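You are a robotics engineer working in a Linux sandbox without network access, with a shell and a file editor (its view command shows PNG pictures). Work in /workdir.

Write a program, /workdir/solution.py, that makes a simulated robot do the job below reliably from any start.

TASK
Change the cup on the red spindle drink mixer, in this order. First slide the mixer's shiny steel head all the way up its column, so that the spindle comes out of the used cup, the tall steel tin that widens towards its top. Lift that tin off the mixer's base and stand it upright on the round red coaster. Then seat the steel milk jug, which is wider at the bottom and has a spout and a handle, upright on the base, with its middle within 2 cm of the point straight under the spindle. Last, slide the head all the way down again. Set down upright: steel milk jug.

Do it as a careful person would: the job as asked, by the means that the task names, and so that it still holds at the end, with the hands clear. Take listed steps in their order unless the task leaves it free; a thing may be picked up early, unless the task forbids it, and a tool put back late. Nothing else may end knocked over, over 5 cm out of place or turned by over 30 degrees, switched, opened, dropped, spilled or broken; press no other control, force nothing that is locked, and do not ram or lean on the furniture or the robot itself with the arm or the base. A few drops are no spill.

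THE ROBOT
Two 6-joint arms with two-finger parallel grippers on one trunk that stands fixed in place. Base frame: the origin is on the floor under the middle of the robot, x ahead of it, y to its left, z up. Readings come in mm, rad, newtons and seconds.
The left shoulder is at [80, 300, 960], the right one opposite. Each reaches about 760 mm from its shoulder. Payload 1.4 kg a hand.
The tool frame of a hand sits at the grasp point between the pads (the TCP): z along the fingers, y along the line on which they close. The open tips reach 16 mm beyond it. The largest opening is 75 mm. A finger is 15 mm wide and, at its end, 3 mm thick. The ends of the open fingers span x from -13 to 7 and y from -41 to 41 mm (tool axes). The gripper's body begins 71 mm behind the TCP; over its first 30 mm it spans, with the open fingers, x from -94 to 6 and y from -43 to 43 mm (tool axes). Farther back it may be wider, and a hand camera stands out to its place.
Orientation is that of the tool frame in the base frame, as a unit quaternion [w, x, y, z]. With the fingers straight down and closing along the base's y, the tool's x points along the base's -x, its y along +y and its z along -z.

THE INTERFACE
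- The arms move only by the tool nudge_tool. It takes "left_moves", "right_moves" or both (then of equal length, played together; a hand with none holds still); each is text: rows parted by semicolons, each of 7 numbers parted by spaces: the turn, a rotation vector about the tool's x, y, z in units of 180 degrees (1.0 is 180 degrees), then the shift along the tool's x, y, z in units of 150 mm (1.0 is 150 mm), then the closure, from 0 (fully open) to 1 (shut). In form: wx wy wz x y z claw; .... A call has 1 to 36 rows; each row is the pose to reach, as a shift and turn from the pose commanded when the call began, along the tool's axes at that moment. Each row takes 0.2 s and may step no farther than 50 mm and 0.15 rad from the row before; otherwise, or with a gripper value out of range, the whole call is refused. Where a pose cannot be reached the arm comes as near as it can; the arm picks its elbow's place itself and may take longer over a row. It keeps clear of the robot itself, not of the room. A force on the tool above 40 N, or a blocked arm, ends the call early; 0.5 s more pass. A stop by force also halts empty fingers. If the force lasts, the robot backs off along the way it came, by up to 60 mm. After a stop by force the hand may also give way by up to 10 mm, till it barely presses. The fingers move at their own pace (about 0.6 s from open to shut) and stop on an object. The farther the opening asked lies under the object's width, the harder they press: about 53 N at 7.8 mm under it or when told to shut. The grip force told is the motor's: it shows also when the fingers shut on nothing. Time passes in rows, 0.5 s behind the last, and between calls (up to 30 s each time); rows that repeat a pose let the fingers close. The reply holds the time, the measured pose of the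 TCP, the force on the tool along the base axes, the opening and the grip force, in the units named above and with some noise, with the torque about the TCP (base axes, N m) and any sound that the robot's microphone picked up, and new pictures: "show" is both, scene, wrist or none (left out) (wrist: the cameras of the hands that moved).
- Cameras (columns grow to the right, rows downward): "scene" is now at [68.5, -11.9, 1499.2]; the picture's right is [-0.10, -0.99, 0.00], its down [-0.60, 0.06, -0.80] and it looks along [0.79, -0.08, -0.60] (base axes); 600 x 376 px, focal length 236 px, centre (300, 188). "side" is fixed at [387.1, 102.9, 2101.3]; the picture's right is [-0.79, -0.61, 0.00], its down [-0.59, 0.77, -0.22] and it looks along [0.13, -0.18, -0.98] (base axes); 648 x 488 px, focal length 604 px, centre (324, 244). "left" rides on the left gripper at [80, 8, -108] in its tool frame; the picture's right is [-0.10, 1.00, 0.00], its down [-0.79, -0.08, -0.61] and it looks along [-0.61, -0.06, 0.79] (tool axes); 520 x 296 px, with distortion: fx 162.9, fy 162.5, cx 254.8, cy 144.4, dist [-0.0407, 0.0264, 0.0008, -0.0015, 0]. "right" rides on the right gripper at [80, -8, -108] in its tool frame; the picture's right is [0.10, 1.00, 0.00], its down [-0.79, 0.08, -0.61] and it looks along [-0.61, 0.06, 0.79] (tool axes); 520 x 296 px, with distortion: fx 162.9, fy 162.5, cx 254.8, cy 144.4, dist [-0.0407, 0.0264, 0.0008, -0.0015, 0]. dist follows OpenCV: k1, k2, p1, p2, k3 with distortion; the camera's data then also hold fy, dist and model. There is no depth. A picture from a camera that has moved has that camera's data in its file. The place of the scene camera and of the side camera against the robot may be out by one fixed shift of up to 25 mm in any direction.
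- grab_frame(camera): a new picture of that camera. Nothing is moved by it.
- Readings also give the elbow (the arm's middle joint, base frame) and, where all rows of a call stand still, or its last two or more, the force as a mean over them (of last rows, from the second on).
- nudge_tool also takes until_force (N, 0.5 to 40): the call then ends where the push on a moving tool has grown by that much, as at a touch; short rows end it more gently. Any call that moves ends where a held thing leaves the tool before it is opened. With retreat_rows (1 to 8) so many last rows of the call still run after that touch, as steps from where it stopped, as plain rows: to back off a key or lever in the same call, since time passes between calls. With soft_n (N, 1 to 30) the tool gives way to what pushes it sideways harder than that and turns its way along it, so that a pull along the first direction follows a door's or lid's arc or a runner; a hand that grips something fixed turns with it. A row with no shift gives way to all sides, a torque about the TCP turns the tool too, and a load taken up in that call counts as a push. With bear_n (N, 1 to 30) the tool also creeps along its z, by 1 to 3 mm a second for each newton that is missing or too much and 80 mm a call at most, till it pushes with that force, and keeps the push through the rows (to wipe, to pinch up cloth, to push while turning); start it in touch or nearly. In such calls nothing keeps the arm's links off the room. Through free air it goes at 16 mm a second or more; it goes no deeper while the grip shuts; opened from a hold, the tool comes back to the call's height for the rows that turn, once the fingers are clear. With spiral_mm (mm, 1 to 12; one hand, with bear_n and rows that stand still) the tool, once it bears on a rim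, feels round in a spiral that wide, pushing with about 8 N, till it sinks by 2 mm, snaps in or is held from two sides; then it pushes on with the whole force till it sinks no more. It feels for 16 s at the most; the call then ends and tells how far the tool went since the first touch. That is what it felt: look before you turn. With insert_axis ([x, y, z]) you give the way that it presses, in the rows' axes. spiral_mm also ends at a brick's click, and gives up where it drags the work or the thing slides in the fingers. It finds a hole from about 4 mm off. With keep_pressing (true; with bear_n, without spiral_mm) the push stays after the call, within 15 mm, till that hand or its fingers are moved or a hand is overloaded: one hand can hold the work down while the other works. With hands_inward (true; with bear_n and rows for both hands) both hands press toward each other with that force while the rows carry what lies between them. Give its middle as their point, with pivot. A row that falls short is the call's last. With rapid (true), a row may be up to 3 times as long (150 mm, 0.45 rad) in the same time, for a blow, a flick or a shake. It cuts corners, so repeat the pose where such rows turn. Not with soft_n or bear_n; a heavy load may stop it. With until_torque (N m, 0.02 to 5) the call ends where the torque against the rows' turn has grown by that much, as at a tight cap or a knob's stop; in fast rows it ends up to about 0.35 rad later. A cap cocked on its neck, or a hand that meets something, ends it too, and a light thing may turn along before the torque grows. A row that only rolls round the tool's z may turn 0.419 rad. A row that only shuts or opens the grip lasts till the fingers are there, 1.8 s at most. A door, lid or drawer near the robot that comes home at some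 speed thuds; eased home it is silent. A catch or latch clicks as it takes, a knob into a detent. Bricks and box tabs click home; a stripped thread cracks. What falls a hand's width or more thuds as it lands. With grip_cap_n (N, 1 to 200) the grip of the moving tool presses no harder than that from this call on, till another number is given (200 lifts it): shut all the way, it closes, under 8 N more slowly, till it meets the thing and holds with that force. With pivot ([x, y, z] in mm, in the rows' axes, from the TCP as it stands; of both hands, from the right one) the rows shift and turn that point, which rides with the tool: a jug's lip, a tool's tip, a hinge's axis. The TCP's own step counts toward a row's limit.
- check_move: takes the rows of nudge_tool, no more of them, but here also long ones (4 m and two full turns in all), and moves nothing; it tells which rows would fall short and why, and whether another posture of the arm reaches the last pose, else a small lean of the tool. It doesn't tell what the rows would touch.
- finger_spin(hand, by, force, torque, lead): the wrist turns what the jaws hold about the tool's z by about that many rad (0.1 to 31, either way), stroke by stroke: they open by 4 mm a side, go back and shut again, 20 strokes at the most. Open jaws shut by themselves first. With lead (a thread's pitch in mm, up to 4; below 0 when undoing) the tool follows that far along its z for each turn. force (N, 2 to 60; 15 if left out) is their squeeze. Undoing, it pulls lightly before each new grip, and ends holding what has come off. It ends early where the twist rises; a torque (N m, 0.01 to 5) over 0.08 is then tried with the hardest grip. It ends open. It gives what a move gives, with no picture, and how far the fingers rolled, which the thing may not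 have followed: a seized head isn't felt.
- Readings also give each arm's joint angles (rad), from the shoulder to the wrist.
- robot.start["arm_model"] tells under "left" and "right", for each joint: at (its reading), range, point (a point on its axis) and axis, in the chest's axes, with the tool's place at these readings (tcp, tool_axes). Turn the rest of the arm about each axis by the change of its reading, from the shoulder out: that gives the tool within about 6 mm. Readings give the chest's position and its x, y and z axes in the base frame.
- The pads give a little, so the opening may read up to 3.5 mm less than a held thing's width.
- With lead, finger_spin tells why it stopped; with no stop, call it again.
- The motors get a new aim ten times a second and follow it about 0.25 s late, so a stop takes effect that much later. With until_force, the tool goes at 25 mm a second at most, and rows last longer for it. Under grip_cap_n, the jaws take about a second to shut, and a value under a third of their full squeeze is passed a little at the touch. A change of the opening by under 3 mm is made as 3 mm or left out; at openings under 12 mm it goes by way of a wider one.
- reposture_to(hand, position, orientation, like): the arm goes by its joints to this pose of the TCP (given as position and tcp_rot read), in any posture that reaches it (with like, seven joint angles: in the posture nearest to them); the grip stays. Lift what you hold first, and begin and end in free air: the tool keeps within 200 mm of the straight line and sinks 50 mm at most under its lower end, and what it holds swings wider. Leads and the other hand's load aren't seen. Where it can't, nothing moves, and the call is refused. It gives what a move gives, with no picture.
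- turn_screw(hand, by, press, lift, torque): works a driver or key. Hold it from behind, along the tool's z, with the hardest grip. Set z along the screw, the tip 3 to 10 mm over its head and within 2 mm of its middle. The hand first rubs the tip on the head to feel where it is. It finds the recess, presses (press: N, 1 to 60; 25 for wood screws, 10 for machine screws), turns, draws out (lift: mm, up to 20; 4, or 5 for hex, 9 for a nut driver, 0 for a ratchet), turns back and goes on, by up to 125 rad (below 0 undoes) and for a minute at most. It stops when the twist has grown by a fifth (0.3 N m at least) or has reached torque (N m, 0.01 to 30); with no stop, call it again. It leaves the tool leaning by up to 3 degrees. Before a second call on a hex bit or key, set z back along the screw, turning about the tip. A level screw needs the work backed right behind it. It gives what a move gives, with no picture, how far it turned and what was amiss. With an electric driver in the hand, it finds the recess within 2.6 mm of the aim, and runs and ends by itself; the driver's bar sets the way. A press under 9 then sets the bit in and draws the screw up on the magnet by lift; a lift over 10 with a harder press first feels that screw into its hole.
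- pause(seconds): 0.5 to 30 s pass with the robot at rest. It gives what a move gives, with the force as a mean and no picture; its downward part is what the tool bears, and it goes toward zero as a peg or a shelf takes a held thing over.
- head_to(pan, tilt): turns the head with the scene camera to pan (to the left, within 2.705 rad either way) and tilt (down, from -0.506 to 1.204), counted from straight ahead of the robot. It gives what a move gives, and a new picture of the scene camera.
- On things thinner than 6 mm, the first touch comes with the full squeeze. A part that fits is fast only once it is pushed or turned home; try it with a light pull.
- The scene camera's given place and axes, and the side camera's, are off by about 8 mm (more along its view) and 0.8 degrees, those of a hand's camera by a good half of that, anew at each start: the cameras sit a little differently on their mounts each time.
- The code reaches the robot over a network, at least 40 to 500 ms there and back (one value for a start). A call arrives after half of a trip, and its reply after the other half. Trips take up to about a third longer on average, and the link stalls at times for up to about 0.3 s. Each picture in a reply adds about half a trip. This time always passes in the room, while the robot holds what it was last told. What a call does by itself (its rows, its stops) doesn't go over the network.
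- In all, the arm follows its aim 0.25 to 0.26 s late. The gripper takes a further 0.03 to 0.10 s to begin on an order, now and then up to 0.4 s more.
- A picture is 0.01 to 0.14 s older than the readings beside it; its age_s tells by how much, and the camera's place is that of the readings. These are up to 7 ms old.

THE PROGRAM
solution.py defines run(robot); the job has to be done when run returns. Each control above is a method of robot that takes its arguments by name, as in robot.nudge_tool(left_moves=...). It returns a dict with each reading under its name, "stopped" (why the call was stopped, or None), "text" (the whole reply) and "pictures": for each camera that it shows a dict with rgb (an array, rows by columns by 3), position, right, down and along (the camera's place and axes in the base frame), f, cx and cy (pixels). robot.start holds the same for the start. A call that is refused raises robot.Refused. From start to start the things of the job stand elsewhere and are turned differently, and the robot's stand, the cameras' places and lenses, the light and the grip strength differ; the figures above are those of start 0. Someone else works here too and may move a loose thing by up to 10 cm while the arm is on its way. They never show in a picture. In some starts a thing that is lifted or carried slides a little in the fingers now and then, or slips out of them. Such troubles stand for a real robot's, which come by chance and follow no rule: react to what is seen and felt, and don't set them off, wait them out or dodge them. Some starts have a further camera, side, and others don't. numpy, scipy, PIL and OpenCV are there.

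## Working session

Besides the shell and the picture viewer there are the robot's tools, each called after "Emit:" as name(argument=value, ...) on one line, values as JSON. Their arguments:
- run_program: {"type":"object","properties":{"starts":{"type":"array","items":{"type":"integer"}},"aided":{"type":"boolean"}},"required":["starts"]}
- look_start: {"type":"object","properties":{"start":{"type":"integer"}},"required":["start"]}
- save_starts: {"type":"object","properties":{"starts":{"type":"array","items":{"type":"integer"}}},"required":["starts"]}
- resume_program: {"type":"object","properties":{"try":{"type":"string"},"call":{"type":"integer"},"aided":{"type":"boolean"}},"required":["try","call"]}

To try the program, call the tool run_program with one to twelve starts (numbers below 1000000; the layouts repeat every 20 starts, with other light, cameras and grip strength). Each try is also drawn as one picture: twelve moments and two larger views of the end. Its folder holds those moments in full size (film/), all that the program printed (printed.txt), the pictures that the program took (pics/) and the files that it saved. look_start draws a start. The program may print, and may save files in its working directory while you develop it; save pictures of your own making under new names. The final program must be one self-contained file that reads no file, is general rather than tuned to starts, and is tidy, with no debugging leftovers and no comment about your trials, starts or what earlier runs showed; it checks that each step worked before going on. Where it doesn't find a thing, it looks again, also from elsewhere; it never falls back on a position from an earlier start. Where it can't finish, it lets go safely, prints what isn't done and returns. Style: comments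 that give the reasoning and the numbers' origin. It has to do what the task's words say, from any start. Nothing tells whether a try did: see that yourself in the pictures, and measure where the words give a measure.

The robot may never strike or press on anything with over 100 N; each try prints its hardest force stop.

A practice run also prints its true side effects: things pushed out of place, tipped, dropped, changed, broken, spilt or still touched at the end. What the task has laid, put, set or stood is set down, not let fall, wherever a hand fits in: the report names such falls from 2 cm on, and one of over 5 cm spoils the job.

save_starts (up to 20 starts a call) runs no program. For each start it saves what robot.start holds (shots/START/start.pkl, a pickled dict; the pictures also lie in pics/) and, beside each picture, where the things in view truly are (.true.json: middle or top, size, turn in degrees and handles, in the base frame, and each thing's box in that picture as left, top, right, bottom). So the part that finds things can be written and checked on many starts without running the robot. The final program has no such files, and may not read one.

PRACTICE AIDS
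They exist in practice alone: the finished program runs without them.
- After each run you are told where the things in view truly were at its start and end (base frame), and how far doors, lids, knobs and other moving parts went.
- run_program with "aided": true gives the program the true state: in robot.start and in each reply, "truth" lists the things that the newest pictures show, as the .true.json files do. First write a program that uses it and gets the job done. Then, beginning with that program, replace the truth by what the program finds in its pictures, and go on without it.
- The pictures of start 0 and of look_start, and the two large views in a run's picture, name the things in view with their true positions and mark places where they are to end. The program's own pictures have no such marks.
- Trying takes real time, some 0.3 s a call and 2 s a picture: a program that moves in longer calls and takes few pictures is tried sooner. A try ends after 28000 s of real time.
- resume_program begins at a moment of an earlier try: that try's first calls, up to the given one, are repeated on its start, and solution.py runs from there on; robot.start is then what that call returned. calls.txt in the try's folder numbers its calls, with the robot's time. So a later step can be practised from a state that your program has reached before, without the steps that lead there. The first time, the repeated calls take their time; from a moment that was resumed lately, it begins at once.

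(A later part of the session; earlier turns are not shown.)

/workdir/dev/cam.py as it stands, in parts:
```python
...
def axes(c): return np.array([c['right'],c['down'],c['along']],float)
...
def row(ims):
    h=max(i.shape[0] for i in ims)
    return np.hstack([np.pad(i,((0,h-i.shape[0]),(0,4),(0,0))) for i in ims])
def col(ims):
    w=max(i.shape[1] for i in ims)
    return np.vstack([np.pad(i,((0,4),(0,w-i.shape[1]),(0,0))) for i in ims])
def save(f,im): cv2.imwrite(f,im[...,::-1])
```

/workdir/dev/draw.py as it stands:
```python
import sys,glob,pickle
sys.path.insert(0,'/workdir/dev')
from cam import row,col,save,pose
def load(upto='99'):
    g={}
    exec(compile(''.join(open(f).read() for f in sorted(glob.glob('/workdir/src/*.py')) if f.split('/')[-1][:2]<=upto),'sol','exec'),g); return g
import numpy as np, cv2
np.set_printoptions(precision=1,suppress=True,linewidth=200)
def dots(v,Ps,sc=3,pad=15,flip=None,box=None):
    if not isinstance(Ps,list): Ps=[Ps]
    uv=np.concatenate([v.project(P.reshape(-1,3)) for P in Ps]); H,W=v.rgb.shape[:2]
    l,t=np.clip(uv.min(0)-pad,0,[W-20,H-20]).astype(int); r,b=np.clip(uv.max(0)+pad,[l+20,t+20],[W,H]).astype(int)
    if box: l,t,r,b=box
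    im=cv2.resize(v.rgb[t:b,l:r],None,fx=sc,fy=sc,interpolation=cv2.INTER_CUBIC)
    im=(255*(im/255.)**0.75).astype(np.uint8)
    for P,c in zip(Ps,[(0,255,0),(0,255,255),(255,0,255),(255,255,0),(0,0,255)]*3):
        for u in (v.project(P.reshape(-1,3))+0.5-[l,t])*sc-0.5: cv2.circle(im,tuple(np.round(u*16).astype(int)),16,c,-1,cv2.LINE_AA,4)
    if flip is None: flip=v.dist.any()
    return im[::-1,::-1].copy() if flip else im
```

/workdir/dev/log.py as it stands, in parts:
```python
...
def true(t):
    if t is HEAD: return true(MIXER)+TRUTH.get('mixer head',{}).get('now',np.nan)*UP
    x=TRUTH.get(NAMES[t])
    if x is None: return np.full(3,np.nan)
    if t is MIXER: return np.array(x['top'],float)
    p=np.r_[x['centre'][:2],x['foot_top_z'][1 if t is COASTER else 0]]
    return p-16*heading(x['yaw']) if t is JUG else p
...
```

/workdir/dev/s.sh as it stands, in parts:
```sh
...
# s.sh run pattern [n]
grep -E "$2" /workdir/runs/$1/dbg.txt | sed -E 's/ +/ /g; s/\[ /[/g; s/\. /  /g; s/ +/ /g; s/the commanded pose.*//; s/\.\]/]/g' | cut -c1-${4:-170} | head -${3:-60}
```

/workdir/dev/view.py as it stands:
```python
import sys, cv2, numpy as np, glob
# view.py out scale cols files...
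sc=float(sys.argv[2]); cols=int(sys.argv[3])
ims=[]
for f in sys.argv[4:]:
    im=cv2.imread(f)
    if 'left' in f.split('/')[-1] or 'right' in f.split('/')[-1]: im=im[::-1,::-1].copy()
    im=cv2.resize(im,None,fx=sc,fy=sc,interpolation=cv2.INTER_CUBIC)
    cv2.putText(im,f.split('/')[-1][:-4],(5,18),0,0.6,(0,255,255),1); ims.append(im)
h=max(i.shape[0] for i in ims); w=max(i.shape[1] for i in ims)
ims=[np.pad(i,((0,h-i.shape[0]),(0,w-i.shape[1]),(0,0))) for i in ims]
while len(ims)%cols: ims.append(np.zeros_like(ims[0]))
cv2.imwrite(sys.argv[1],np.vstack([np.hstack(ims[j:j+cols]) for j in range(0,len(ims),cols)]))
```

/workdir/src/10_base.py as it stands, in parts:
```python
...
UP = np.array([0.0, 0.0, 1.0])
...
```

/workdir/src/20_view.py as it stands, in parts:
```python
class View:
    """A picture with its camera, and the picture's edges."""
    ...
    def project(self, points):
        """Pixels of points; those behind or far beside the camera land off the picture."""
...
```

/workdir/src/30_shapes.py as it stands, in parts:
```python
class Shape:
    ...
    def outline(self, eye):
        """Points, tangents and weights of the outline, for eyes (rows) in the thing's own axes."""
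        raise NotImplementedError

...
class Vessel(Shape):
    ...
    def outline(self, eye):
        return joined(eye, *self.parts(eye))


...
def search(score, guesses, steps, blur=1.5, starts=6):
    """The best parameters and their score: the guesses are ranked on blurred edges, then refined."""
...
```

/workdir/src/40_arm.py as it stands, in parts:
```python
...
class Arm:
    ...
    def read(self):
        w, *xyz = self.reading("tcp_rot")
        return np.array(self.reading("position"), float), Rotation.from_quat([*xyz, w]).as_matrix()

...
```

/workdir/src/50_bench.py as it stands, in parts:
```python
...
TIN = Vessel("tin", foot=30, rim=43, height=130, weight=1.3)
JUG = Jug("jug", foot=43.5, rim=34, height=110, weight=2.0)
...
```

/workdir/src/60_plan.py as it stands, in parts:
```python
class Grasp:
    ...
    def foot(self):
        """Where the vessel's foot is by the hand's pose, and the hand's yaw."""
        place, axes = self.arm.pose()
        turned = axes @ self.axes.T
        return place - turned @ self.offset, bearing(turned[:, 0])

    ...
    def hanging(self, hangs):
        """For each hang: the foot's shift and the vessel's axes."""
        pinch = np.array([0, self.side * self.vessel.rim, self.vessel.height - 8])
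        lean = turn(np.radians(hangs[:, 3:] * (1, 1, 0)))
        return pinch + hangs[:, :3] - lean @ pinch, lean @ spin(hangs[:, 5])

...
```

```bash
cd /workdir; cat > dev/f1.py <<'E'
import pickle,glob,numpy as np,sys
np.set_printoptions(precision=0,suppress=True,linewidth=200)
rows=[]
for d in sorted(glob.glob('runs/017_start*')):
    if d[-2:]=='71': continue
    for t in pickle.load(open(d+'/trials.pkl','rb')):
        def rel(a,b):
            if a not in t or b not in t: return np.full(3,np.nan)
            d=t[a]['c']-t[b]['c']; c,s=np.cos(np.radians(t['yaw'])),np.sin(np.radians(t['yaw']))
            return np.array([c*d[0]+s*d[1],(-s*d[0]+c*d[1])*t['side'],d[2]])
        g=lambda a,k: t[a][k] if a in t else np.nan
        e=(t['end']['p']-t['home'])
        rows.append(((t['pitch'],t['dz']),'%s p%d s%+d f%d dz%d c%d|on %.0f|sh %.0f %.0f op%.0f|t%.0f op%.1f|t%.0f op%.1f F%.0f|e %.0f %.0f t%d %s'%(d[-2:],t['pitch'],t['side'],t['fwd'],t['dz'],t['cap'],np.hypot(*rel('on','start')[:2]),*rel('shut','on')[:2],g('shut','op'),g('lift','tilt'),g('lift','op'),g('above','tilt'),g('above','op'),g('above','f'),e[0],e[1]*t['side'],t['end']['tilt'],t.get('trouble','').replace('the right arm was stopped: stopped in','')[:22])))
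for _,r in sorted(rows): print(r)
E
python3 dev/f1.py
```

```text
49 p17 s-1 f0 dz-1 c22|on 0|sh 2 2 op5|t1 op5.3|t1 op5.3 F22|e 4 1 t0 
68 p17 s+1 f-4 dz-1 c200|on 0|sh -1 -3 op2|t1 op2.0|t3 op1.8 F60|e -3 -4 t0 
69 p17 s-1 f1 dz-1 c12|on 0|sh 0 -1 op3|tnan opnan|tnan opnan Fnan|e 8 16 t0  row 2 (right hand): t
60 p17 s+1 f5 dz0 c12|on 0|sh 7 3 op6|tnan opnan|tnan opnan Fnan|e 15 10 t0  row 6 (right hand): t
66 p17 s+1 f2 dz0 c12|on 0|sh -0 -2 op7|t1 op7.0|tnan opnan Fnan|e 4 -45 t0  row 7 (right hand): t
66 p17 s+1 f-2 dz1 c200|on 0|sh -4 -2 op6|t3 op6.0|t3 op5.8 F56|e 2 2 t0 
66 p17 s-1 f1 dz1 c200|on 0|sh -3 -3 op8|t2 op7.5|t3 op7.5 F56|e 4 -4 t0 
40 p17 s-1 f-1 dz2 c22|on 0|sh 3 5 op2|t2 op2.5|t5 op2.3 F21|e -8 16 t0 
40 p17 s-1 f2 dz2 c12|on 0|sh 6 6 op3|t4 op2.6|tnan opnan Fnan|e 7 60 t0  row 23 (right hand): 
68 p17 s-1 f2 dz2 c200|on 0|sh 11 6 op2|tnan opnan|tnan opnan Fnan|e 22 34 t0  row 2 (right hand): t
40 p17 s+1 f2 dz3 c22|on 0|sh -2 -10 op7|t2 op6.8|t3 op6.8 F29|e 9 -4 t0 
68 p17 s+1 f3 dz3 c22|on 0|sh 3 -3 op6|t2 op5.6|tnan opnan Fnan|e 5 13 t85  row 23 (right hand): 
49 p17 s-1 f-5 dz4 c12|on 0|sh -4 2 op8|t0 op8.1|t1 op7.8 F20|e 5 -0 t0 
68 p17 s-1 f3 dz4 c12|on 0|sh 3 3 op6|t2 op2.6|t2 op2.6 F14|e 8 -2 t0 
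69 p17 s+1 f-7 dz4 c200|on 0|sh -9 -7 op7|t5 op5.7|t5 op5.7 F52|e -5 -3 t0 
40 p17 s-1 f3 dz5 c200|on 0|sh -2 4 op2|t0 op2.3|t1 op2.3 F53|e 2 -0 t0 
57 p17 s+1 f-5 dz5 c200|on 0|sh -6 -2 op9|t11 op5.8|t11 op5.8 F50|e 3 -1 t0 
60 p17 s+1 f-4 dz5 c22|on 0|sh -4 -0 op9|t2 op8.5|t5 op6.7 F41|e 11 -1 t0 
60 p17 s+1 f-5 dz5 c12|on 0|sh -5 3 op8|t5 op7.6|t6 op7.4 F18|e 6 -3 t0 
69 p17 s-1 f-6 dz5 c22|on 1|sh -12 -1 op8|t11 op6.2|t11 op6.2 F22|e 1 9 t0 
49 p17 s-1 f4 dz6 c12|on 0|sh -3 1 op9|t3 op9.0|t3 op8.7 F20|e 1 2 t0 
40 p17 s-1 f0 dz7 c12|on 1|sh -7 2 op8|t6 op7.9|t6 op7.9 F11|e 1 2 t0 
49 p17 s+1 f-7 dz7 c12|on 0|sh -7 -3 op9|t3 op6.5|t4 op6.5 F46|e 4 1 t0 
57 p17 s+1 f-2 dz7 c22|on 0|sh -5 -3 op11|tnan opnan|tnan opnan Fnan|e 12 2 t0  row 2 (right hand): t
60 p20 s+1 f-7 dz-1 c22|on 0|sh -4 -1 op6|t1 op6.2|t1 op6.2 F26|e 5 2 t0 
40 p20 s+1 f-1 dz0 c22|on 0|sh -5 -13 op5|t7 op3.5|t7 op2.3 F20|e -3 25 t0 
49 p20 s+1 f-6 dz0 c22|on 0|sh -4 0 op6|t5 op5.9|t6 op5.9 F20|e 7 6 t0 
49 p20 s+1 f-6 dz1 c22|on 0|sh -4 -1 op7|t2 op6.5|t2 op6.5 F28|e 9 3 t0 
40 p20 s+1 f5 dz2 c12|on 0|sh -1 -4 op8|t1 op8.0|t2 op8.0 F17|e 14 -6 t0 
57 p20 s+1 f-5 dz2 c200|on 0|sh -3 -4 op9|t3 op7.4|t8 op6.7 F51|e 7 1 t0 
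66 p20 s-1 f0 dz2 c12|on 0|sh -6 -0 op7|t7 op3.8|t6 op3.8 F13|e -8 6 t0 
68 p20 s-1 f-5 dz2 c22|on 0|sh -4 2 op3|t2 op2.8|t2 op2.6 F22|e 5 -4 t0 
66 p20 s+1 f0 dz3 c200|on 0|sh -5 -4 op8|t2 op7.2|t2 op7.2 F56|e -2 -3 t0 
49 p20 s+1 f4 dz4 c12|on 0|sh 0 3 op10|t1 op9.0|t1 op9.0 F20|e 9 2 t0 
69 p20 s-1 f4 dz4 c12|on 2|sh -6 0 op10|t4 op8.9|t14 op4.9 F12|e 9 -2 t0 
40 p20 s-1 f5 dz5 c200|on 0|sh -2 3 op4|t3 op3.4|t4 op3.4 F53|e -3 -1 t0 
49 p20 s+1 f-6 dz5 c22|on 0|sh -7 -5 op7|t2 op7.1|t2 op7.1 F27|e 2 1 t0 
57 p20 s-1 f-3 dz5 c12|on 0|sh -3 -1 op10|t3 op8.4|t3 op8.3 F16|e 9 -1 t0 
69 p20 s+1 f-2 dz5 c22|on 1|sh -10 -3 op11|t9 op8.1|t10 op8.1 F32|e 1 4 t0 
40 p20 s+1 f0 dz7 c12|on 0|sh -9 -8 op8|tnan opnan|tnan opnan Fnan|e -10 -7 t0  row 6 (right hand): t
66 p20 s-1 f4 dz7 c22|on 0|sh -4 1 op10|t5 op8.0|t7 op7.5 F25|e 2 -1 t0 
66 p20 s-1 f6 dz8 c12|on 1|sh -7 2 op12|t11 op7.8|t12 op7.8 F9|e -6 3 t0 
60 p25 s-1 f3 dz-1 c22|on 0|sh 7 -4 op7|t1 op7.4|t4 op5.1 F20|e 11 -7 t0 
66 p25 s+1 f1 dz0 c12|on 0|sh -6 -3 op6|t1 op6.2|t1 op6.2 F37|e 5 -2 t0 
69 p25 s+1 f-3 dz0 c200|on 0|sh -7 -5 op8|t2 op7.3|t3 op7.3 F52|e -10 -2 t0 
60 p25 s-1 f-1 dz1 c200|on 0|sh 3 -1 op8|t1 op7.8|t3 op7.6 F53|e 6 -0 t0 
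60 p25 s-1 f-6 dz1 c12|on nan|sh nan nan opnan|tnan opnan|tnan opnan Fnan|e 158 -21 t0 the right hand's camer
49 p25 s+1 f2 dz2 c22|on 0|sh 3 -1 op7|t1 op6.8|t2 op6.8 F41|e 7 -2 t0 
60 p25 s+1 f-5 dz2 c12|on 0|sh -2 2 op9|t2 op8.1|t3 op8.1 F18|e 7 2 t0 
68 p25 s-1 f-1 dz2 c12|on 0|sh 1 3 op8|t1 op7.6|t4 op6.8 F34|e 6 -0 t0 
40 p25 s-1 f-6 dz3 c200|on 1|sh -8 1 op5|t6 op4.0|t7 op4.0 F53|e 5 4 t0 
66 p25 s+1 f-3 dz3 c12|on 0|sh -9 -3 op8|t1 op7.8|t1 op7.8 F14|e 8 1 t0 
49 p25 s-1 f0 dz4 c12|on 0|sh -5 1 op11|t7 op8.1|t7 op8.1 F15|e 1 5 t0 
60 p25 s-1 f-7 dz4 c22|on 0|sh -4 -2 op7|t3 op6.4|t4 op5.5 F22|e -5 -3 t0 
69 p25 s-1 f0 dz4 c200|on 8|sh -5 -5 op8|t10 op5.1|t13 op2.7 F52|e -6 6 t0 
69 p25 s-1 f6 dz4 c22|on 2|sh -3 2 op11|t8 op8.4|t7 op8.4 F35|e 6 3 t0 
60 p25 s-1 f-8 dz5 c22|on 0|sh -6 -3 op9|t2 op8.5|t2 op8.5 F20|e 4 -3 t0 
68 p25 s+1 f-1 dz5 c200|on 0|sh 5 -2 op8|t2 op8.0|t3 op7.0 F60|e 7 -1 t0 
57 p25 s+1 f3 dz6 c200|on 0|sh -1 1 op12|t5 op8.2|t8 op7.4 F51|e 2 3 t0 
66 p25 s-1 f-7 dz6 c22|on 4|sh -12 -7 op9|t8 op8.5|t12 op7.5 F42|e 16 8 t0 
40 p25 s+1 f-2 dz7 c12|on 0|sh -5 -9 op9|t4 op7.6|t5 op7.6 F32|e 2 -2 t0 
57 p25 s-1 f-3 dz7 c22|on 0|sh -6 -1 op12|t7 op7.7|t12 op7.0 F34|e -6 6 t0 
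60 p25 s+1 f0 dz7 c200|on 0|sh -3 1 op9|t3 op7.6|t4 op7.6 F53|e 4 0 t0 
66 p25 s-1 f1 dz7 c22|on 1|sh -6 -0 op11|t5 op9.2|t6 op9.0 F32|e 9 3 t0 
68 p25 s+1 f2 dz7 c22|on 0|sh 0 -1 op11|t9 op7.6|t9 op7.6 F32|e 7 1 t0 
57 p35 s+1 f-6 dz-1 c12|on 0|sh -4 -1 op8|t6 op6.8|t6 op6.8 F10|e 5 5 t0 
69 p35 s+1 f-6 dz-1 c22|on nan|sh nan nan opnan|tnan opnan|tnan opnan Fnan|e 10 42 t0 the right hand's camer
69 p35 s+1 f-7 dz0 c22|on 1|sh -15 -7 op8|t5 op7.6|t10 op6.2 F22|e 0 2 t0 
60 p35 s-1 f-1 dz1 c12|on 0|sh -1 2 op8|t1 op7.6|t1 op7.6 F21|e 3 -1 t0 
68 p35 s-1 f2 dz1 c22|on 0|sh 7 3 op6|t1 op6.4|t2 op6.2 F50|e 7 -0 t0 
49 p35 s+1 f1 dz2 c12|on 0|sh -1 1 op9|t2 op8.7|t2 op8.4 F12|e 3 -1 t0 
49 p35 s-1 f-3 dz2 c12|on 0|sh 1 1 op8|t1 op8.1|t5 op7.4 F10|e 11 -1 t0 
69 p35 s+1 f-6 dz2 c200|on 5|sh -10 -6 op7|t8 op4.9|t9 op4.6 F52|e 6 1 t0 
68 p35 s-1 f2 dz3 c200|on 0|sh 5 3 op7|t2 op7.2|t3 op6.8 F60|e 10 -1 t0 
68 p35 s-1 f5 dz3 c12|on 1|sh 4 3 op7|t2 op7.0|t1 op7.0 F21|e 11 1 t0 
69 p35 s-1 f-2 dz3 c22|on 5|sh -8 -1 op8|t10 op8.1|t15 op6.8 F24|e 9 -1 t0 
66 p35 s-1 f5 dz4 c22|on 0|sh -1 1 op8|t1 op8.2|t1 op8.2 F36|e 1 -0 t0 
40 p35 s-1 f2 dz5 c200|on 0|sh -4 2 op7|t5 op6.2|t7 op5.0 F53|e -1 1 t0 
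57 p35 s-1 f-2 dz5 c200|on 0|sh -1 2 op8|t1 op8.2|t2 op8.2 F51|e 7 -3 t0 
69 p35 s+1 f-6 dz5 c22|on 3|sh -10 -9 op10|t11 op8.4|tnan opnan Fnan|e 5 -62 t0  row 10 (right hand): 
40 p35 s+1 f-3 dz7 c200|on 0|sh -9 -5 op7|t3 op7.2|t3 op7.2 F53|e 11 6 t0 
57 p35 s+1 f2 dz8 c22|on 0|sh 1 3 op10|t3 op9.4|t3 op9.4 F21|e 5 7 t0 
68 p35 s+1 f-1 dz8 c200|on nan|sh nan nan opnan|tnan opnan|tnan opnan Fnan|e 11 64 t0 the right hand's camer
66 p45 s+1 f4 dz-1 c200|on 0|sh -1 1 op7|t1 op6.8|t0 op6.8 F56|e -2 -1 t0 
49 p45 s+1 f6 dz0 c200|on 0|sh 10 -0 op6|t2 op6.2|t2 op6.2 F52|e 6 3 t0 
57 p45 s+1 f0 dz0 c22|on 0|sh 4 1 op6|t2 op5.6|t2 op5.6 F21|e 8 0 t0 
57 p45 s-1 f2 dz0 c200|on 0|sh 6 -3 op6|t1 op6.2|t2 op5.2 F51|e 3 1 t0 
57 p45 s-1 f4 dz0 c22|on 0|sh 12 0 op4|t1 op4.3|t7 op3.2 F21|e 11 2 t0 
60 p45 s-1 f-2 dz0 c200|on 0|sh 0 -2 op6|t2 op6.2|t2 op5.3 F53|e -2 2 t0 
49 p45 s+1 f-7 dz1 c22|on 0|sh -1 0 op6|t1 op5.9|t1 op5.9 F21|e 2 -1 t0 
57 p45 s+1 f0 dz1 c22|on 0|sh 1 2 op6|t1 op5.8|t1 op5.8 F21|e 3 2 t0 
66 p45 s+1 f-5 dz1 c200|on 0|sh -6 0 op6|t2 op6.2|t2 op6.2 F56|e 0 2 t0 
40 p45 s+1 f3 dz2 c22|on 0|sh -2 -3 op6|t2 op6.4|t3 op6.4 F31|e 3 1 t0 
40 p45 s-1 f-6 dz2 c12|on 0|sh -6 2 op7|t3 op6.8|t2 op6.8 F13|e -15 13 t0 
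66 p45 s-1 f4 dz2 c12|on 0|sh -0 1 op5|t2 op5.2|t2 op5.2 F13|e -2 -1 t0 
68 p45 s-1 f-5 dz2 c22|on 0|sh 1 2 op7|t1 op6.8|t4 op6.0 F46|e 3 -2 t0 
40 p45 s-1 f6 dz3 c200|on 0|sh 4 2 op6|t1 op6.2|t6 op5.5 F53|e 4 4 t0 
57 p45 s+1 f-6 dz3 c200|on 1|sh -7 1 op6|t3 op6.4|t4 op6.4 F52|e -13 -1 t0 
57 p45 s-1 f1 dz4 c12|on 0|sh 7 2 op7|t3 op7.3|t5 op6.7 F9|e 5 1 t0 
69 p45 s-1 f4 dz4 c12|on 0|sh -2 3 op6|t2 op5.9|t2 op5.9 F13|e 3 8 t0 
49 p45 s+1 f-2 dz5 c12|on 0|sh 1 -0 op6|t5 op6.2|tnan opnan Fnan|e 8 -63 t0  row 6 (right hand): t
49 p45 s+1 f4 dz6 c200|on 0|sh 4 3 op6|t1 op6.2|t3 op5.6 F52|e 6 0 t0 
60 p45 s-1 f0 dz6 c22|on 0|sh -1 -2 op6|t1 op6.2|t3 op5.5 F21|e -1 -0 t0 
69 p45 s+1 f-7 dz6 c22|on 2|sh -14 -6 op8|t4 op7.6|t4 op7.6 F40|e 0 7 t0 
69 p45 s+1 f0 dz6 c22|on 0|sh -9 -6 op6|t1 op5.9|t1 op5.9 F31|e -10 -1 t0 
66 p45 s-1 f-7 dz7 c22|on 1|sh -11 -2 op8|t1 op5.5|t1 op5.0 F21|e 6 1 t0 
57 p45 s-1 f-1 dz8 c12|on 0|sh 3 0 op7|t1 op7.4|t1 op7.4 F15|e 6 1 t0 
60 p45 s+1 f-6 dz8 c22|on 1|sh -5 2 op6|t2 op6.4|t4 op6.2 F22|e 2 4 t0 
60 p45 s-1 f-3 dz8 c12|on 0|sh -0 -3 op8|t1 op7.8|t4 op7.6 F25|e 1 2 t0 
```

```bash
cd /workdir; python3 - <<'E'
import pickle,numpy as np
np.set_printoptions(precision=0,suppress=True,linewidth=200)
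L=pickle.load(open('runs/017_start71/log.pkl','rb'))
for k in list(range(17,25))+list(range(39,49)):
    r=L[k]; T={t['name']:t for t in r.get('truth') or []}
    print(k+1,'%.1f'%r['time_s'],r['control'][:5],np.array(r['right_position']),np.array(r['right_contact_force']),'op',r['right_opening'],'head',T.get('mixer head',{}).get('now'),T.get('drink mixer base',{}).get('top'),T.get('mixing tin',{}).get('centre'))
print(L[18]['stopped'])
E
python3 dev/view.py /tmp/a.png 0.6 3 runs/017_start71/film/0[2-7]*.png; ls runs/017_start71/film
```

```text
18 62.4 nudge [ 676. -237. 1307.] [-2. -0. -0.] op 9.6 head 120.0 [720.0, -240.0, 920.0] [720.0, -240.0, 985.0]
19 68.2 nudge [ 676. -237. 1297.] [-11.  -1.  -6.] op 9.6 head 111.9 [720.0, -240.0, 920.0] [720.0, -240.0, 986.0]
20 69.3 nudge [ 676. -237. 1300.] [1. 0. 3.] op 9.6 head 111.9 [720.0, -240.0, 921.0] [720.0, -240.0, 986.0]
21 71.1 nudge [ 675. -237. 1311.] [ 2. -0.  2.] op 44.8 head 111.3 [720.0, -240.0, 920.0] [720.0, -240.0, 985.0]
22 73.5 nudge [ 568. -238. 1320.] [ 3. -0.  2.] op 44.8 head 111.3 [720.0, -240.0, 920.0] [720.0, -240.0, 985.0]
23 74.6 nudge [ 567. -238. 1329.] [2. 0. 1.] op 44.8 head 111.3 [720.0, -240.0, 920.0] [720.0, -240.0, 985.0]
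24 79.0 nudge [ 311. -391. 1086.] [ 2. -1.  3.] op 74.6 head 111.3 [720.0, -240.0, 920.0] [720.0, -240.0, 985.0]
25 81.5 nudge [ 531. -283. 1106.] [-2.  0.  2.] op 74.6 head 111.3 [720.0, -240.0, 920.0] [720.0, -240.0, 985.0]
40 101.2 nudge [ 719. -205. 1023.] [ 4. -0.  1.] op 6.7 head 111.1 [720.0, -240.0, 920.0] [716.0, -242.0, 986.0]
41 102.5 nudge [ 719. -204. 1023.] [4. 0. 0.] op 6.7 head 111.1 [720.0, -240.0, 920.0] [716.0, -242.0, 986.0]
42 104.6 nudge [ 711. -205. 1033.] [-0.  0. -4.] op 6.7 head 111.0 [720.0, -240.0, 920.0] [705.0, -242.0, 993.0]
43 106.0 nudge [ 716. -204. 1049.] [ 2.  0. -3.] op 6.7 head 111.0 [720.0, -240.0, 920.0] [710.0, -241.0, 1010.0]
44 108.7 nudge [ 602. -209. 1040.] [ 10.  -2. -10.] op 7.0 head 106.6 [627.0, -244.0, 920.0] [604.0, -245.0, 1004.0]
45 109.8 nudge [ 599. -204. 1048.] [13. -2. -7.] op 7.0 head 106.5 [625.0, -244.0, 920.0] [599.0, -239.0, 1010.0]
46 115.2 nudge [ 590. -247. 1037.] [ 0. -0. -2.] op 6.7 head 106.2 [614.0, -264.0, 920.0] [584.0, -282.0, 999.0]
47 116.6 nudge [ 598. -251. 1034.] [ 0. -0.  1.] op 6.7 head 106.2 [614.0, -264.0, 920.0] [592.0, -286.0, 997.0]
48 117.8 nudge [ 599. -253. 1024.] [-0.  1. -1.] op 6.7 head 106.2 [614.0, -264.0, 920.0] [593.0, -289.0, 987.0]
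49 117.8 grab [ 599. -253. 1024.] [-0.  1. -1.] op 6.7 head 106.2 [614.0, -264.0, 920.0] [593.0, -289.0, 987.0]
stopped in row 26 (right hand): the force on the tool passed its limit at 40 N (the readings are from after the stop); the commanded pose is now the measured one
00_0s.png
01_15s.png
02_38s.png
03_68s.png
04_85s.png
05_101s.png
06_122s.png
07_145s.png
08_174s.png
09_217s.png
10_254s.png
11_299s.png
```

View /tmp/a.png

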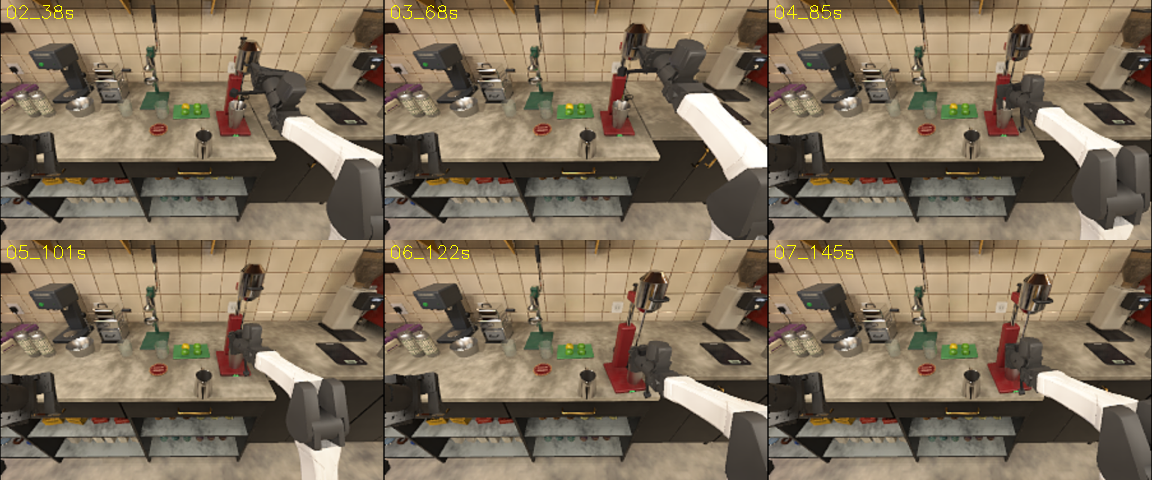

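```bash
cd /workdir; cat > dev/f4.py <<'E'
from draw import *
g=load(); View=g['View']; UP=g['UP']; heading=g['heading']
ims=[]
for s in ('60','62','64','67'):
    EV=pickle.load(open(f'runs/016_start{s}/ev.pkl','rb'))
    c=[]
    for e in EV:
        if e['kind']!='look': continue
        v=View.__new__(View); v.__dict__.update(e['v'])
        if e['T']['mixer head']['now']<118: continue
        seat=e['place']['mixer']; tip=seat+176*UP; uv=v.project(tip); d=np.linalg.norm(v.eye-tip)
        if 30<uv[0]<490 and 25<uv[1]<270 and d<260 and not v.hidden[int(uv[1]),int(uv[0])]: c.append((d,e['i'],v,seat))
    c.sort(key=lambda x:x[0])
    for d,i,v,seat in c[:2]:
        uv=v.project(seat+176*UP).astype(int)
        print(s,i,round(d),v.eye-seat)
        pts=[seat+np.array([[0,26,z] for z in (146,156,166,176,186,196)])]
        ims.append(dots(v,pts,sc=4,box=(max(uv[0]-36,0),max(uv[1]-36,0),max(uv[0]-36,0)+72,max(uv[1]-36,0)+72)))
save('/tmp/a.png',col([row(ims[:4]),row(ims[4:])]))
E
grep -n "def save" -A4 dev/cam.py; grep -n "def row" -A4 dev/cam.py; python3 dev/f4.py; python3 - <<'E'
import json,glob
for t in json.load(open(glob.glob('/workdir/shots/0/*/*scene*.true.json')[0] if glob.glob('/workdir/shots/0/*/*scene*.true.json') else glob.glob('/workdir/shots/0/*scene*.true.json')[0])):
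    if 'spindle' in str(t) or 'head' in str(t): print(t)
E
```

```text
30:def save(f,im): cv2.imwrite(f,im[...,::-1])
24:def row(ims):
25-    h=max(i.shape[0] for i in ims)
26-    return np.hstack([np.pad(i,((0,h-i.shape[0]),(0,4),(0,0))) for i in ims])
27-def col(ims):
28-    w=max(i.shape[1] for i in ims)
60 43 147 [-105.3  -87.   121.8]
60 36 196 [-158.6 -107.9  134.8]
64 36 192 [-171.4  -75.3  132. ]
64 51 198 [-158.9   86.5   96.4]
67 53 257 [-242.3   54.9  111.8]
```

```bash
cd /workdir; f=$(find shots/0 -name '*scene*.true.json' | head -1); python3 - $f <<'E'
import json,sys
d=json.load(open(sys.argv[1]))
for t in (d if isinstance(d,list) else d.get('things',d)):
    if 'spindle' in str(t) or 'mixer head' in str(t) or 'tin' in str(t)[:30]: print(t)
E
```

```text
{'name': 'mixer head', 'centre': [684.0, -140.0, 1215.0], 'handles': [[600.0, -140.0, 1220.0]], 'moves': 'slides', 'axis': [0.0, 0.0, 1.0], 'now': -0.0, 'shut_open': [0.0, 120.0], 'box': [302, 105, 335, 154]}
{'name': 'mixing tin', 'centre': [670.0, -140.0, 985.0], 'size': [88.0, 84.0, 130.0], 'yaw': 0.0, 'tilt': 0, 'foot_top_z': [920.0, 1050.0], 'box': [302, 173, 329, 216]}
{'name': 'mixer spindle', 'centre': [670.0, -140.0, 1038.0], 'moves': 'turns', 'axis': [0.0, 0.0, 1.0], 'pivot': [670.0, -140.0, 1100.0], 'now': 0.0, 'shut_open': [0.0, 360.0], 'box': [314, 154, 318, 188]}
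```

View /tmp/a.png

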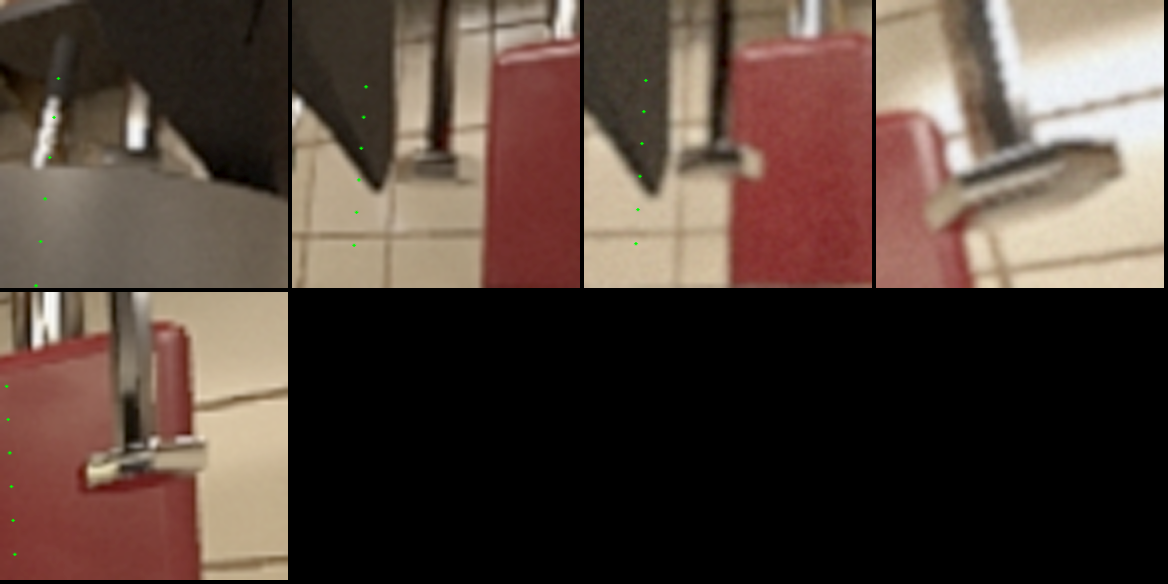

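```bash
cd /workdir; for s in 62 63 65 66; do echo == $s; awk '/PLAN jug/{n=NR} {a[NR]=$0} END{for(i=n;i<=NR;i++)print a[i]}' runs/016_start$s/dbg.txt | grep -E 'align|HANG|AIM|check_hold|grip 28|let_go|find jug 45' | sed -E 's/ +/ /g; s/\[ /[/g; s/trim \[[^]]*\]//; s/T\[[^]]*\] tilt [0-9]+ yaw [-0-9.]+ T/T/' | cut -d' ' -f4- | cut -c1-125 | head -17; done
```

```text
== 62
right shift [-22.4 -12.9 1.6] bend [-1.1 4.9 2.8] true shift [-24.4 -2.2 1.6]
right shift [-16. -17.2 4.4] bend [-1.9 4.5 2.1] true shift [-20. -7.7 4.4]
right shift [-16.9 -17.3 4.3] bend [-2.2 4.1 2.5] true shift [-20.9 -7.8 4.3]
foot [541.8 17.2 919.1] op 5.5  T[537. 8.3 911. ] tilt 4 yaw -1.0
[3.5 1.2 -7. 2.2 -8. -31. ] bend [-2.2 5.1 2.1] handle -2 T[537. 8.3 911. ] tilt 4 yaw -1.0
foot [606.4 -68.2 942.2] op 5.5  T[588.3 -75.8 939. ] tilt 3 yaw -31.0
foot [603.5 -174.4 939.1] op 5.5  T[585.1 -180. 938. ] tilt 4 yaw -30.0
foot [611.8 -185.3 944.9] op 5.5  T[589.7 -191.7 941. ] tilt 5 yaw -40.0
[2. 2.2 -8. 3. -7.5 -33. ] bend [-1.5 5.4 1.3] handle -43 T[589.7 -191.7 941. ] tilt 5 yaw -40.0
foot [615.2 -184.2 933.2] op 5.5  T[597.7 -190.7 932. ] tilt 5 yaw -40.0
[613.3 -185.6 920. ] true goal [620. -190. 920.]
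foot [616. -183.6 933.5] op 5.5  T[597.7 -190.7 932. ] tilt 5 yaw -40.0
foot [616. -184.2 927.9] op 5.5  T[597.7 -190.7 927. ] tilt 5 yaw -40.0
foot [615.7 -184. 922.1] op 5.5  T[597.7 -190.7 921. ] tilt 5 yaw -40.0
foot [617.1 -183.4 919.7] op 5.5  T[598.7 -190.7 918. ] tilt 5 yaw -40.0
foot [621.2 -182.3 920.4] op 5.5  T[601.7 -189.7 918. ] tilt 6 yaw -40.0
28.0 27.7 0.2 T[606.5 -191.9 920. ] tilt 0 yaw -44.0
== 63
right shift [24.7 -5.4 -0.2] bend [1.5 -2.3 -1.4] true shift [6.9 0.2 -0.2]
right shift [31.1 -4.5 2.2] bend [1.1 -2.5 -1.7] true shift [11.1 0.5 2.2]
right shift [30.2 -5.3 1.2] bend [1.3 -2. -1.1] true shift [10.2 -0.3 1.2]
foot [587.2 49.2 917.5] op 6.3  T[585. 45.8 915. ] tilt 4 yaw -3.0
[4. 2.2 -2. 1.2 -5.5 -38. ] bend [1.5 -1.8 -0.7] handle -7 T[585. 45.8 916. ] tilt 4 yaw -3.0
foot [597.2 -28.4 917.3] op 6.3  T[590. -36.9 915. ] tilt 4 yaw -4.0
foot [655.5 -132.3 936.6] op 6.3  T[647.6 -137.3 937. ] tilt 4 yaw -33.0
foot [666.5 -234.4 945.6] op 6.3  T[654.7 -239.1 944. ] tilt 5 yaw -34.0
[5.5 2.2 -2. 2.5 -7. -38. ] bend [2. -2.4 -0.7] handle -38 T[654.7 -239.1 944. ] tilt 5 yaw -34.0
foot [664.1 -235.5 932.6] op 6.3  T[647.7 -244.1 930. ] tilt 3 yaw -34.0
[663.7 -235.1 920. ] true goal [670. -240. 920.]
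foot [664.8 -235.3 933.2] op 6.3  T[648.7 -244.1 931. ] tilt 3 yaw -34.0
foot [665.1 -235.2 930. ] op 6.3  T[648.7 -244.1 928. ] tilt 4 yaw -34.0
foot [664.5 -235.2 925. ] op 6.3  T[647.7 -244.1 922. ] tilt 4 yaw -34.0
foot [665.1 -235.4 921.3] op 6.3  T[647.7 -244.1 919. ] tilt 4 yaw -34.0
foot [668.5 -234.8 922.5] op 6.3  T[650.7 -244.1 919. ] tilt 5 yaw -34.0
28.0 28.1 0.1 T[653.9 -244.8 920. ] tilt 0 yaw -35.0
== 65
right shift [-24.4 0.1 3.3] bend [-1.1 2.4 -2. ] true shift [-13.1 -9.7 3.3]
right shift [-14.5 -0.8 1.6] bend [-1.7 2.2 -2. ] true shift [-6. -7.3 1.6]
right shift [-15.4 -0.3 1.2] bend [-0.6 2.5 -1.7] true shift [-6.9 -6.8 1.2]
foot [592.5 109. 921.2] op 7.3  T[588. 101.2 920. ] tilt 2 yaw 3.0
[2.5 3. 0. 0.2 -5. -39. ] bend [-0.6 2.8 -1.5] handle 1 T[588. 101.2 920. ] tilt 2 yaw 3.0
foot [596. 21.1 918.2] op 7.3  T[590. 10.2 917. ] tilt 2 yaw 3.0
foot [656.4 -86.4 939.7] op 7.3  T[645.4 -90.1 938. ] tilt 2 yaw -38.0
foot [662.7 -185.9 944.4] op 7.3  T[648.2 -190.4 945. ] tilt 3 yaw -37.0
[1.5 5.5 -2. 2.2 -3.5 -43. ] bend [-0.2 2. -1.7] handle -43 T[648.2 -190.4 945. ] tilt 3 yaw -37.0
foot [664.8 -183.9 931.7] op 7.3  T[652.2 -195.4 931. ] tilt 1 yaw -37.0
[664.1 -184.5 920. ] true goal [670. -190. 920.]
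foot [665.1 -183.9 929.4] op 7.3  T[652.2 -195.4 929. ] tilt 1 yaw -37.0
foot [664.5 -184.1 924.1] op 7.3  T[652.2 -196.4 923. ] tilt 1 yaw -37.0
foot [666.3 -184.1 920.3] op 7.3  T[653.2 -195.4 919. ] tilt 2 yaw -37.0
foot [671.1 -183.6 921.1] op 7.3  T[657.2 -195.4 919. ] tilt 3 yaw -37.0
28.0 28.2 0.1 T[658.3 -195.1 920. ] tilt 0 yaw -43.0
foot [612.4 -183.8 962.2] op 28.2  T[658.3 -195.1 920. ] tilt 0 yaw -43.0
== 66
right shift [-9.2 12.4 0.8] bend [-0.5 2.1 1.3] true shift [-10.8 -0.9 0.8]
right shift [-5.2 12.5 2. ] bend [-0.9 1.7 0.9] true shift [-7.8 0. 2. ]
right shift [-8.2 10.5 2.2] bend [-1. 1.7 1.2] true shift [-10.8 -2. 2.2]
foot [564.7 0.4 919.6] op 6.2  T[556. -7.9 916. ] tilt 2 yaw -4.0
[1.5 3.2 -4.5 1. -5.5 -35. ] bend [-1.4 2.2 0.9] handle -5 T[556. -7.9 916. ] tilt 2 yaw -4.0
foot [626.3 -82.3 943.1] op 5.5  T[615.5 -87.9 935. ] tilt 5 yaw -44.0
foot [665.2 -184.6 946.4] op 5.5  T[654.5 -187.9 940. ] tilt 6 yaw -44.0
[3. 2.8 -6.5 2. -8.5 -37. ] bend [-0.6 2.4 0.6] handle -47 T[654.5 -187.9 940. ] tilt 6 yaw -44.0
foot [666.1 -184.4 934.2] op 5.5  T[650.5 -189.9 932. ] tilt 6 yaw -44.0
[663.6 -185.2 920. ] true goal [670. -190. 920.]
foot [664.4 -184.9 928.5] op 5.5  T[649.5 -190.9 926. ] tilt 6 yaw -44.0
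foot [664.4 -184.5 923.5] op 5.5  T[648.5 -190.9 922. ] tilt 6 yaw -44.0
foot [664.6 -184.2 920.8] op 5.5  T[649.5 -190.9 918. ] tilt 6 yaw -44.0
foot [668.4 -183. 921.2] op 5.5  T[652.5 -189.9 918. ] tilt 7 yaw -44.0
28.0 28.5 0.0 T[656.5 -192.9 920. ] tilt 0 yaw -44.0
foot [611.6 -171.3 962.7] op 28.5  T[656.5 -192.9 920. ] tilt 0 yaw -44.0
right shift [-8.8 9.9 0. ] bend [-0.6 2.2 0.8] true shift [-10.3 -3.4 0. ]
```

```bash
cd /workdir; for s in 60 62 63 64 65 66 67 69 70; do echo $s $(grep -E 'find jug 45' runs/016_start$s/dbg.txt | sed -E 's/.*yaw (-?[0-9]+) (0\.[0-9]+) err (\[[^]]*\]).*yaw (.*)/y\1\/\4 s\2 \3/' | tail -2); done; cat > dev/f5.py <<'E'
from draw import *
import re
g=load(); View=g['View']; UP=g['UP']; heading=g['heading']; JUG=g['JUG']; TIN=g['TIN']; spin=g['spin']
ims=[]
for s in ('62','63','65','66'):
    EV=pickle.load(open(f'runs/016_start{s}/ev.pkl','rb'))
    txt=open(f'runs/016_start{s}/dbg.txt').read().split('PLAN jug')[-1]
    l=[x for x in txt.split('\n') if 'HANG' in x][0]; i=int(l.split()[1]); hang=np.array(re.search(r'\[([^]]*)\]',l).group(1).split(),float)
    e=[e for e in EV if e['kind']=='look' and e['i']==i][0]
    v=View.__new__(View); v.__dict__.update(e['v'])
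    class A: side=-1; pose=lambda s:e['pose']
    gr=g['Grasp'](A(),JUG,-1,25); foot,yaw=gr.foot(); turned=e['pose'][1]@gr.axes.T
    out=[]
    for h in (hang,hang*[0,0,0,0,0,1]):
        (sh,),(ax,)=gr.hanging(h[None]); R=turned@ax; p=foot+turned@sh
        P,_,w=JUG.outline(((v.eye-p)@R)[None]); out.append(P[0][w[0]>0]@R.T+p)
    ims.append(dots(v,out,sc=2,box=(170,0,470,296))); print(s,hang,e['T']['steel milk jug']['tilt'])
save('/tmp/a.png',col([row(ims[:2]),row(ims[2:])]))
E
python3 dev/f5.py
```

```text
60 y-74/-73.0 s0.32 [1.8 0.2 0. ] y-65/-73.0 s0.38 [0.8 1.7 0. ]
62 y-47/-44.0 s0.38 [14.3 1.1 0. ] y-45/-44.0 s0.38 [-0. 1.2 0. ]
63 y-35/-35.0 s0.43 [0.6 2. 0. ] y-36/-35.0 s0.42 [0.1 2. 0. ]
64 y-46/-43.0 s0.38 [2.6 2.6 0. ] y-46/-43.0 s0.34 [4.6 2.1 0. ]
65 y-44/-43.0 s0.41 [-0.7 1. 0. ] y-44/-43.0 s0.39 [-0.7 0.5 0. ]
66 y-47/-44.0 s0.43 [-0.1 0.9 0. ] y-46/-44.0 s0.39 [0.4 1.9 0. ]
67 y-54/-53.0 s0.40 [-0.5 0.9 0. ] y-55/-53.0 s0.43 [-0. 1.9 0. ]
69 y-32/-33.0 s0.33 [-3.2 1.6 0. ] y-36/-36.0 s0.41 [2.2 2.4 0. ]
70 y-42/-42.0 s0.42 [-0.4 1.9 0. ] y-44/-42.0 s0.36 [-0.9 1.9 0. ]
62 [  3.5   1.2  -7.    2.2  -8.  -31. ] 4
63 [  4.    2.2  -2.    1.2  -5.5 -38. ] 4
65 [  2.5   3.    0.    0.2  -5.  -39. ] 2
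66 [  1.5   3.2  -4.5   1.   -5.5 -35. ] 2
```

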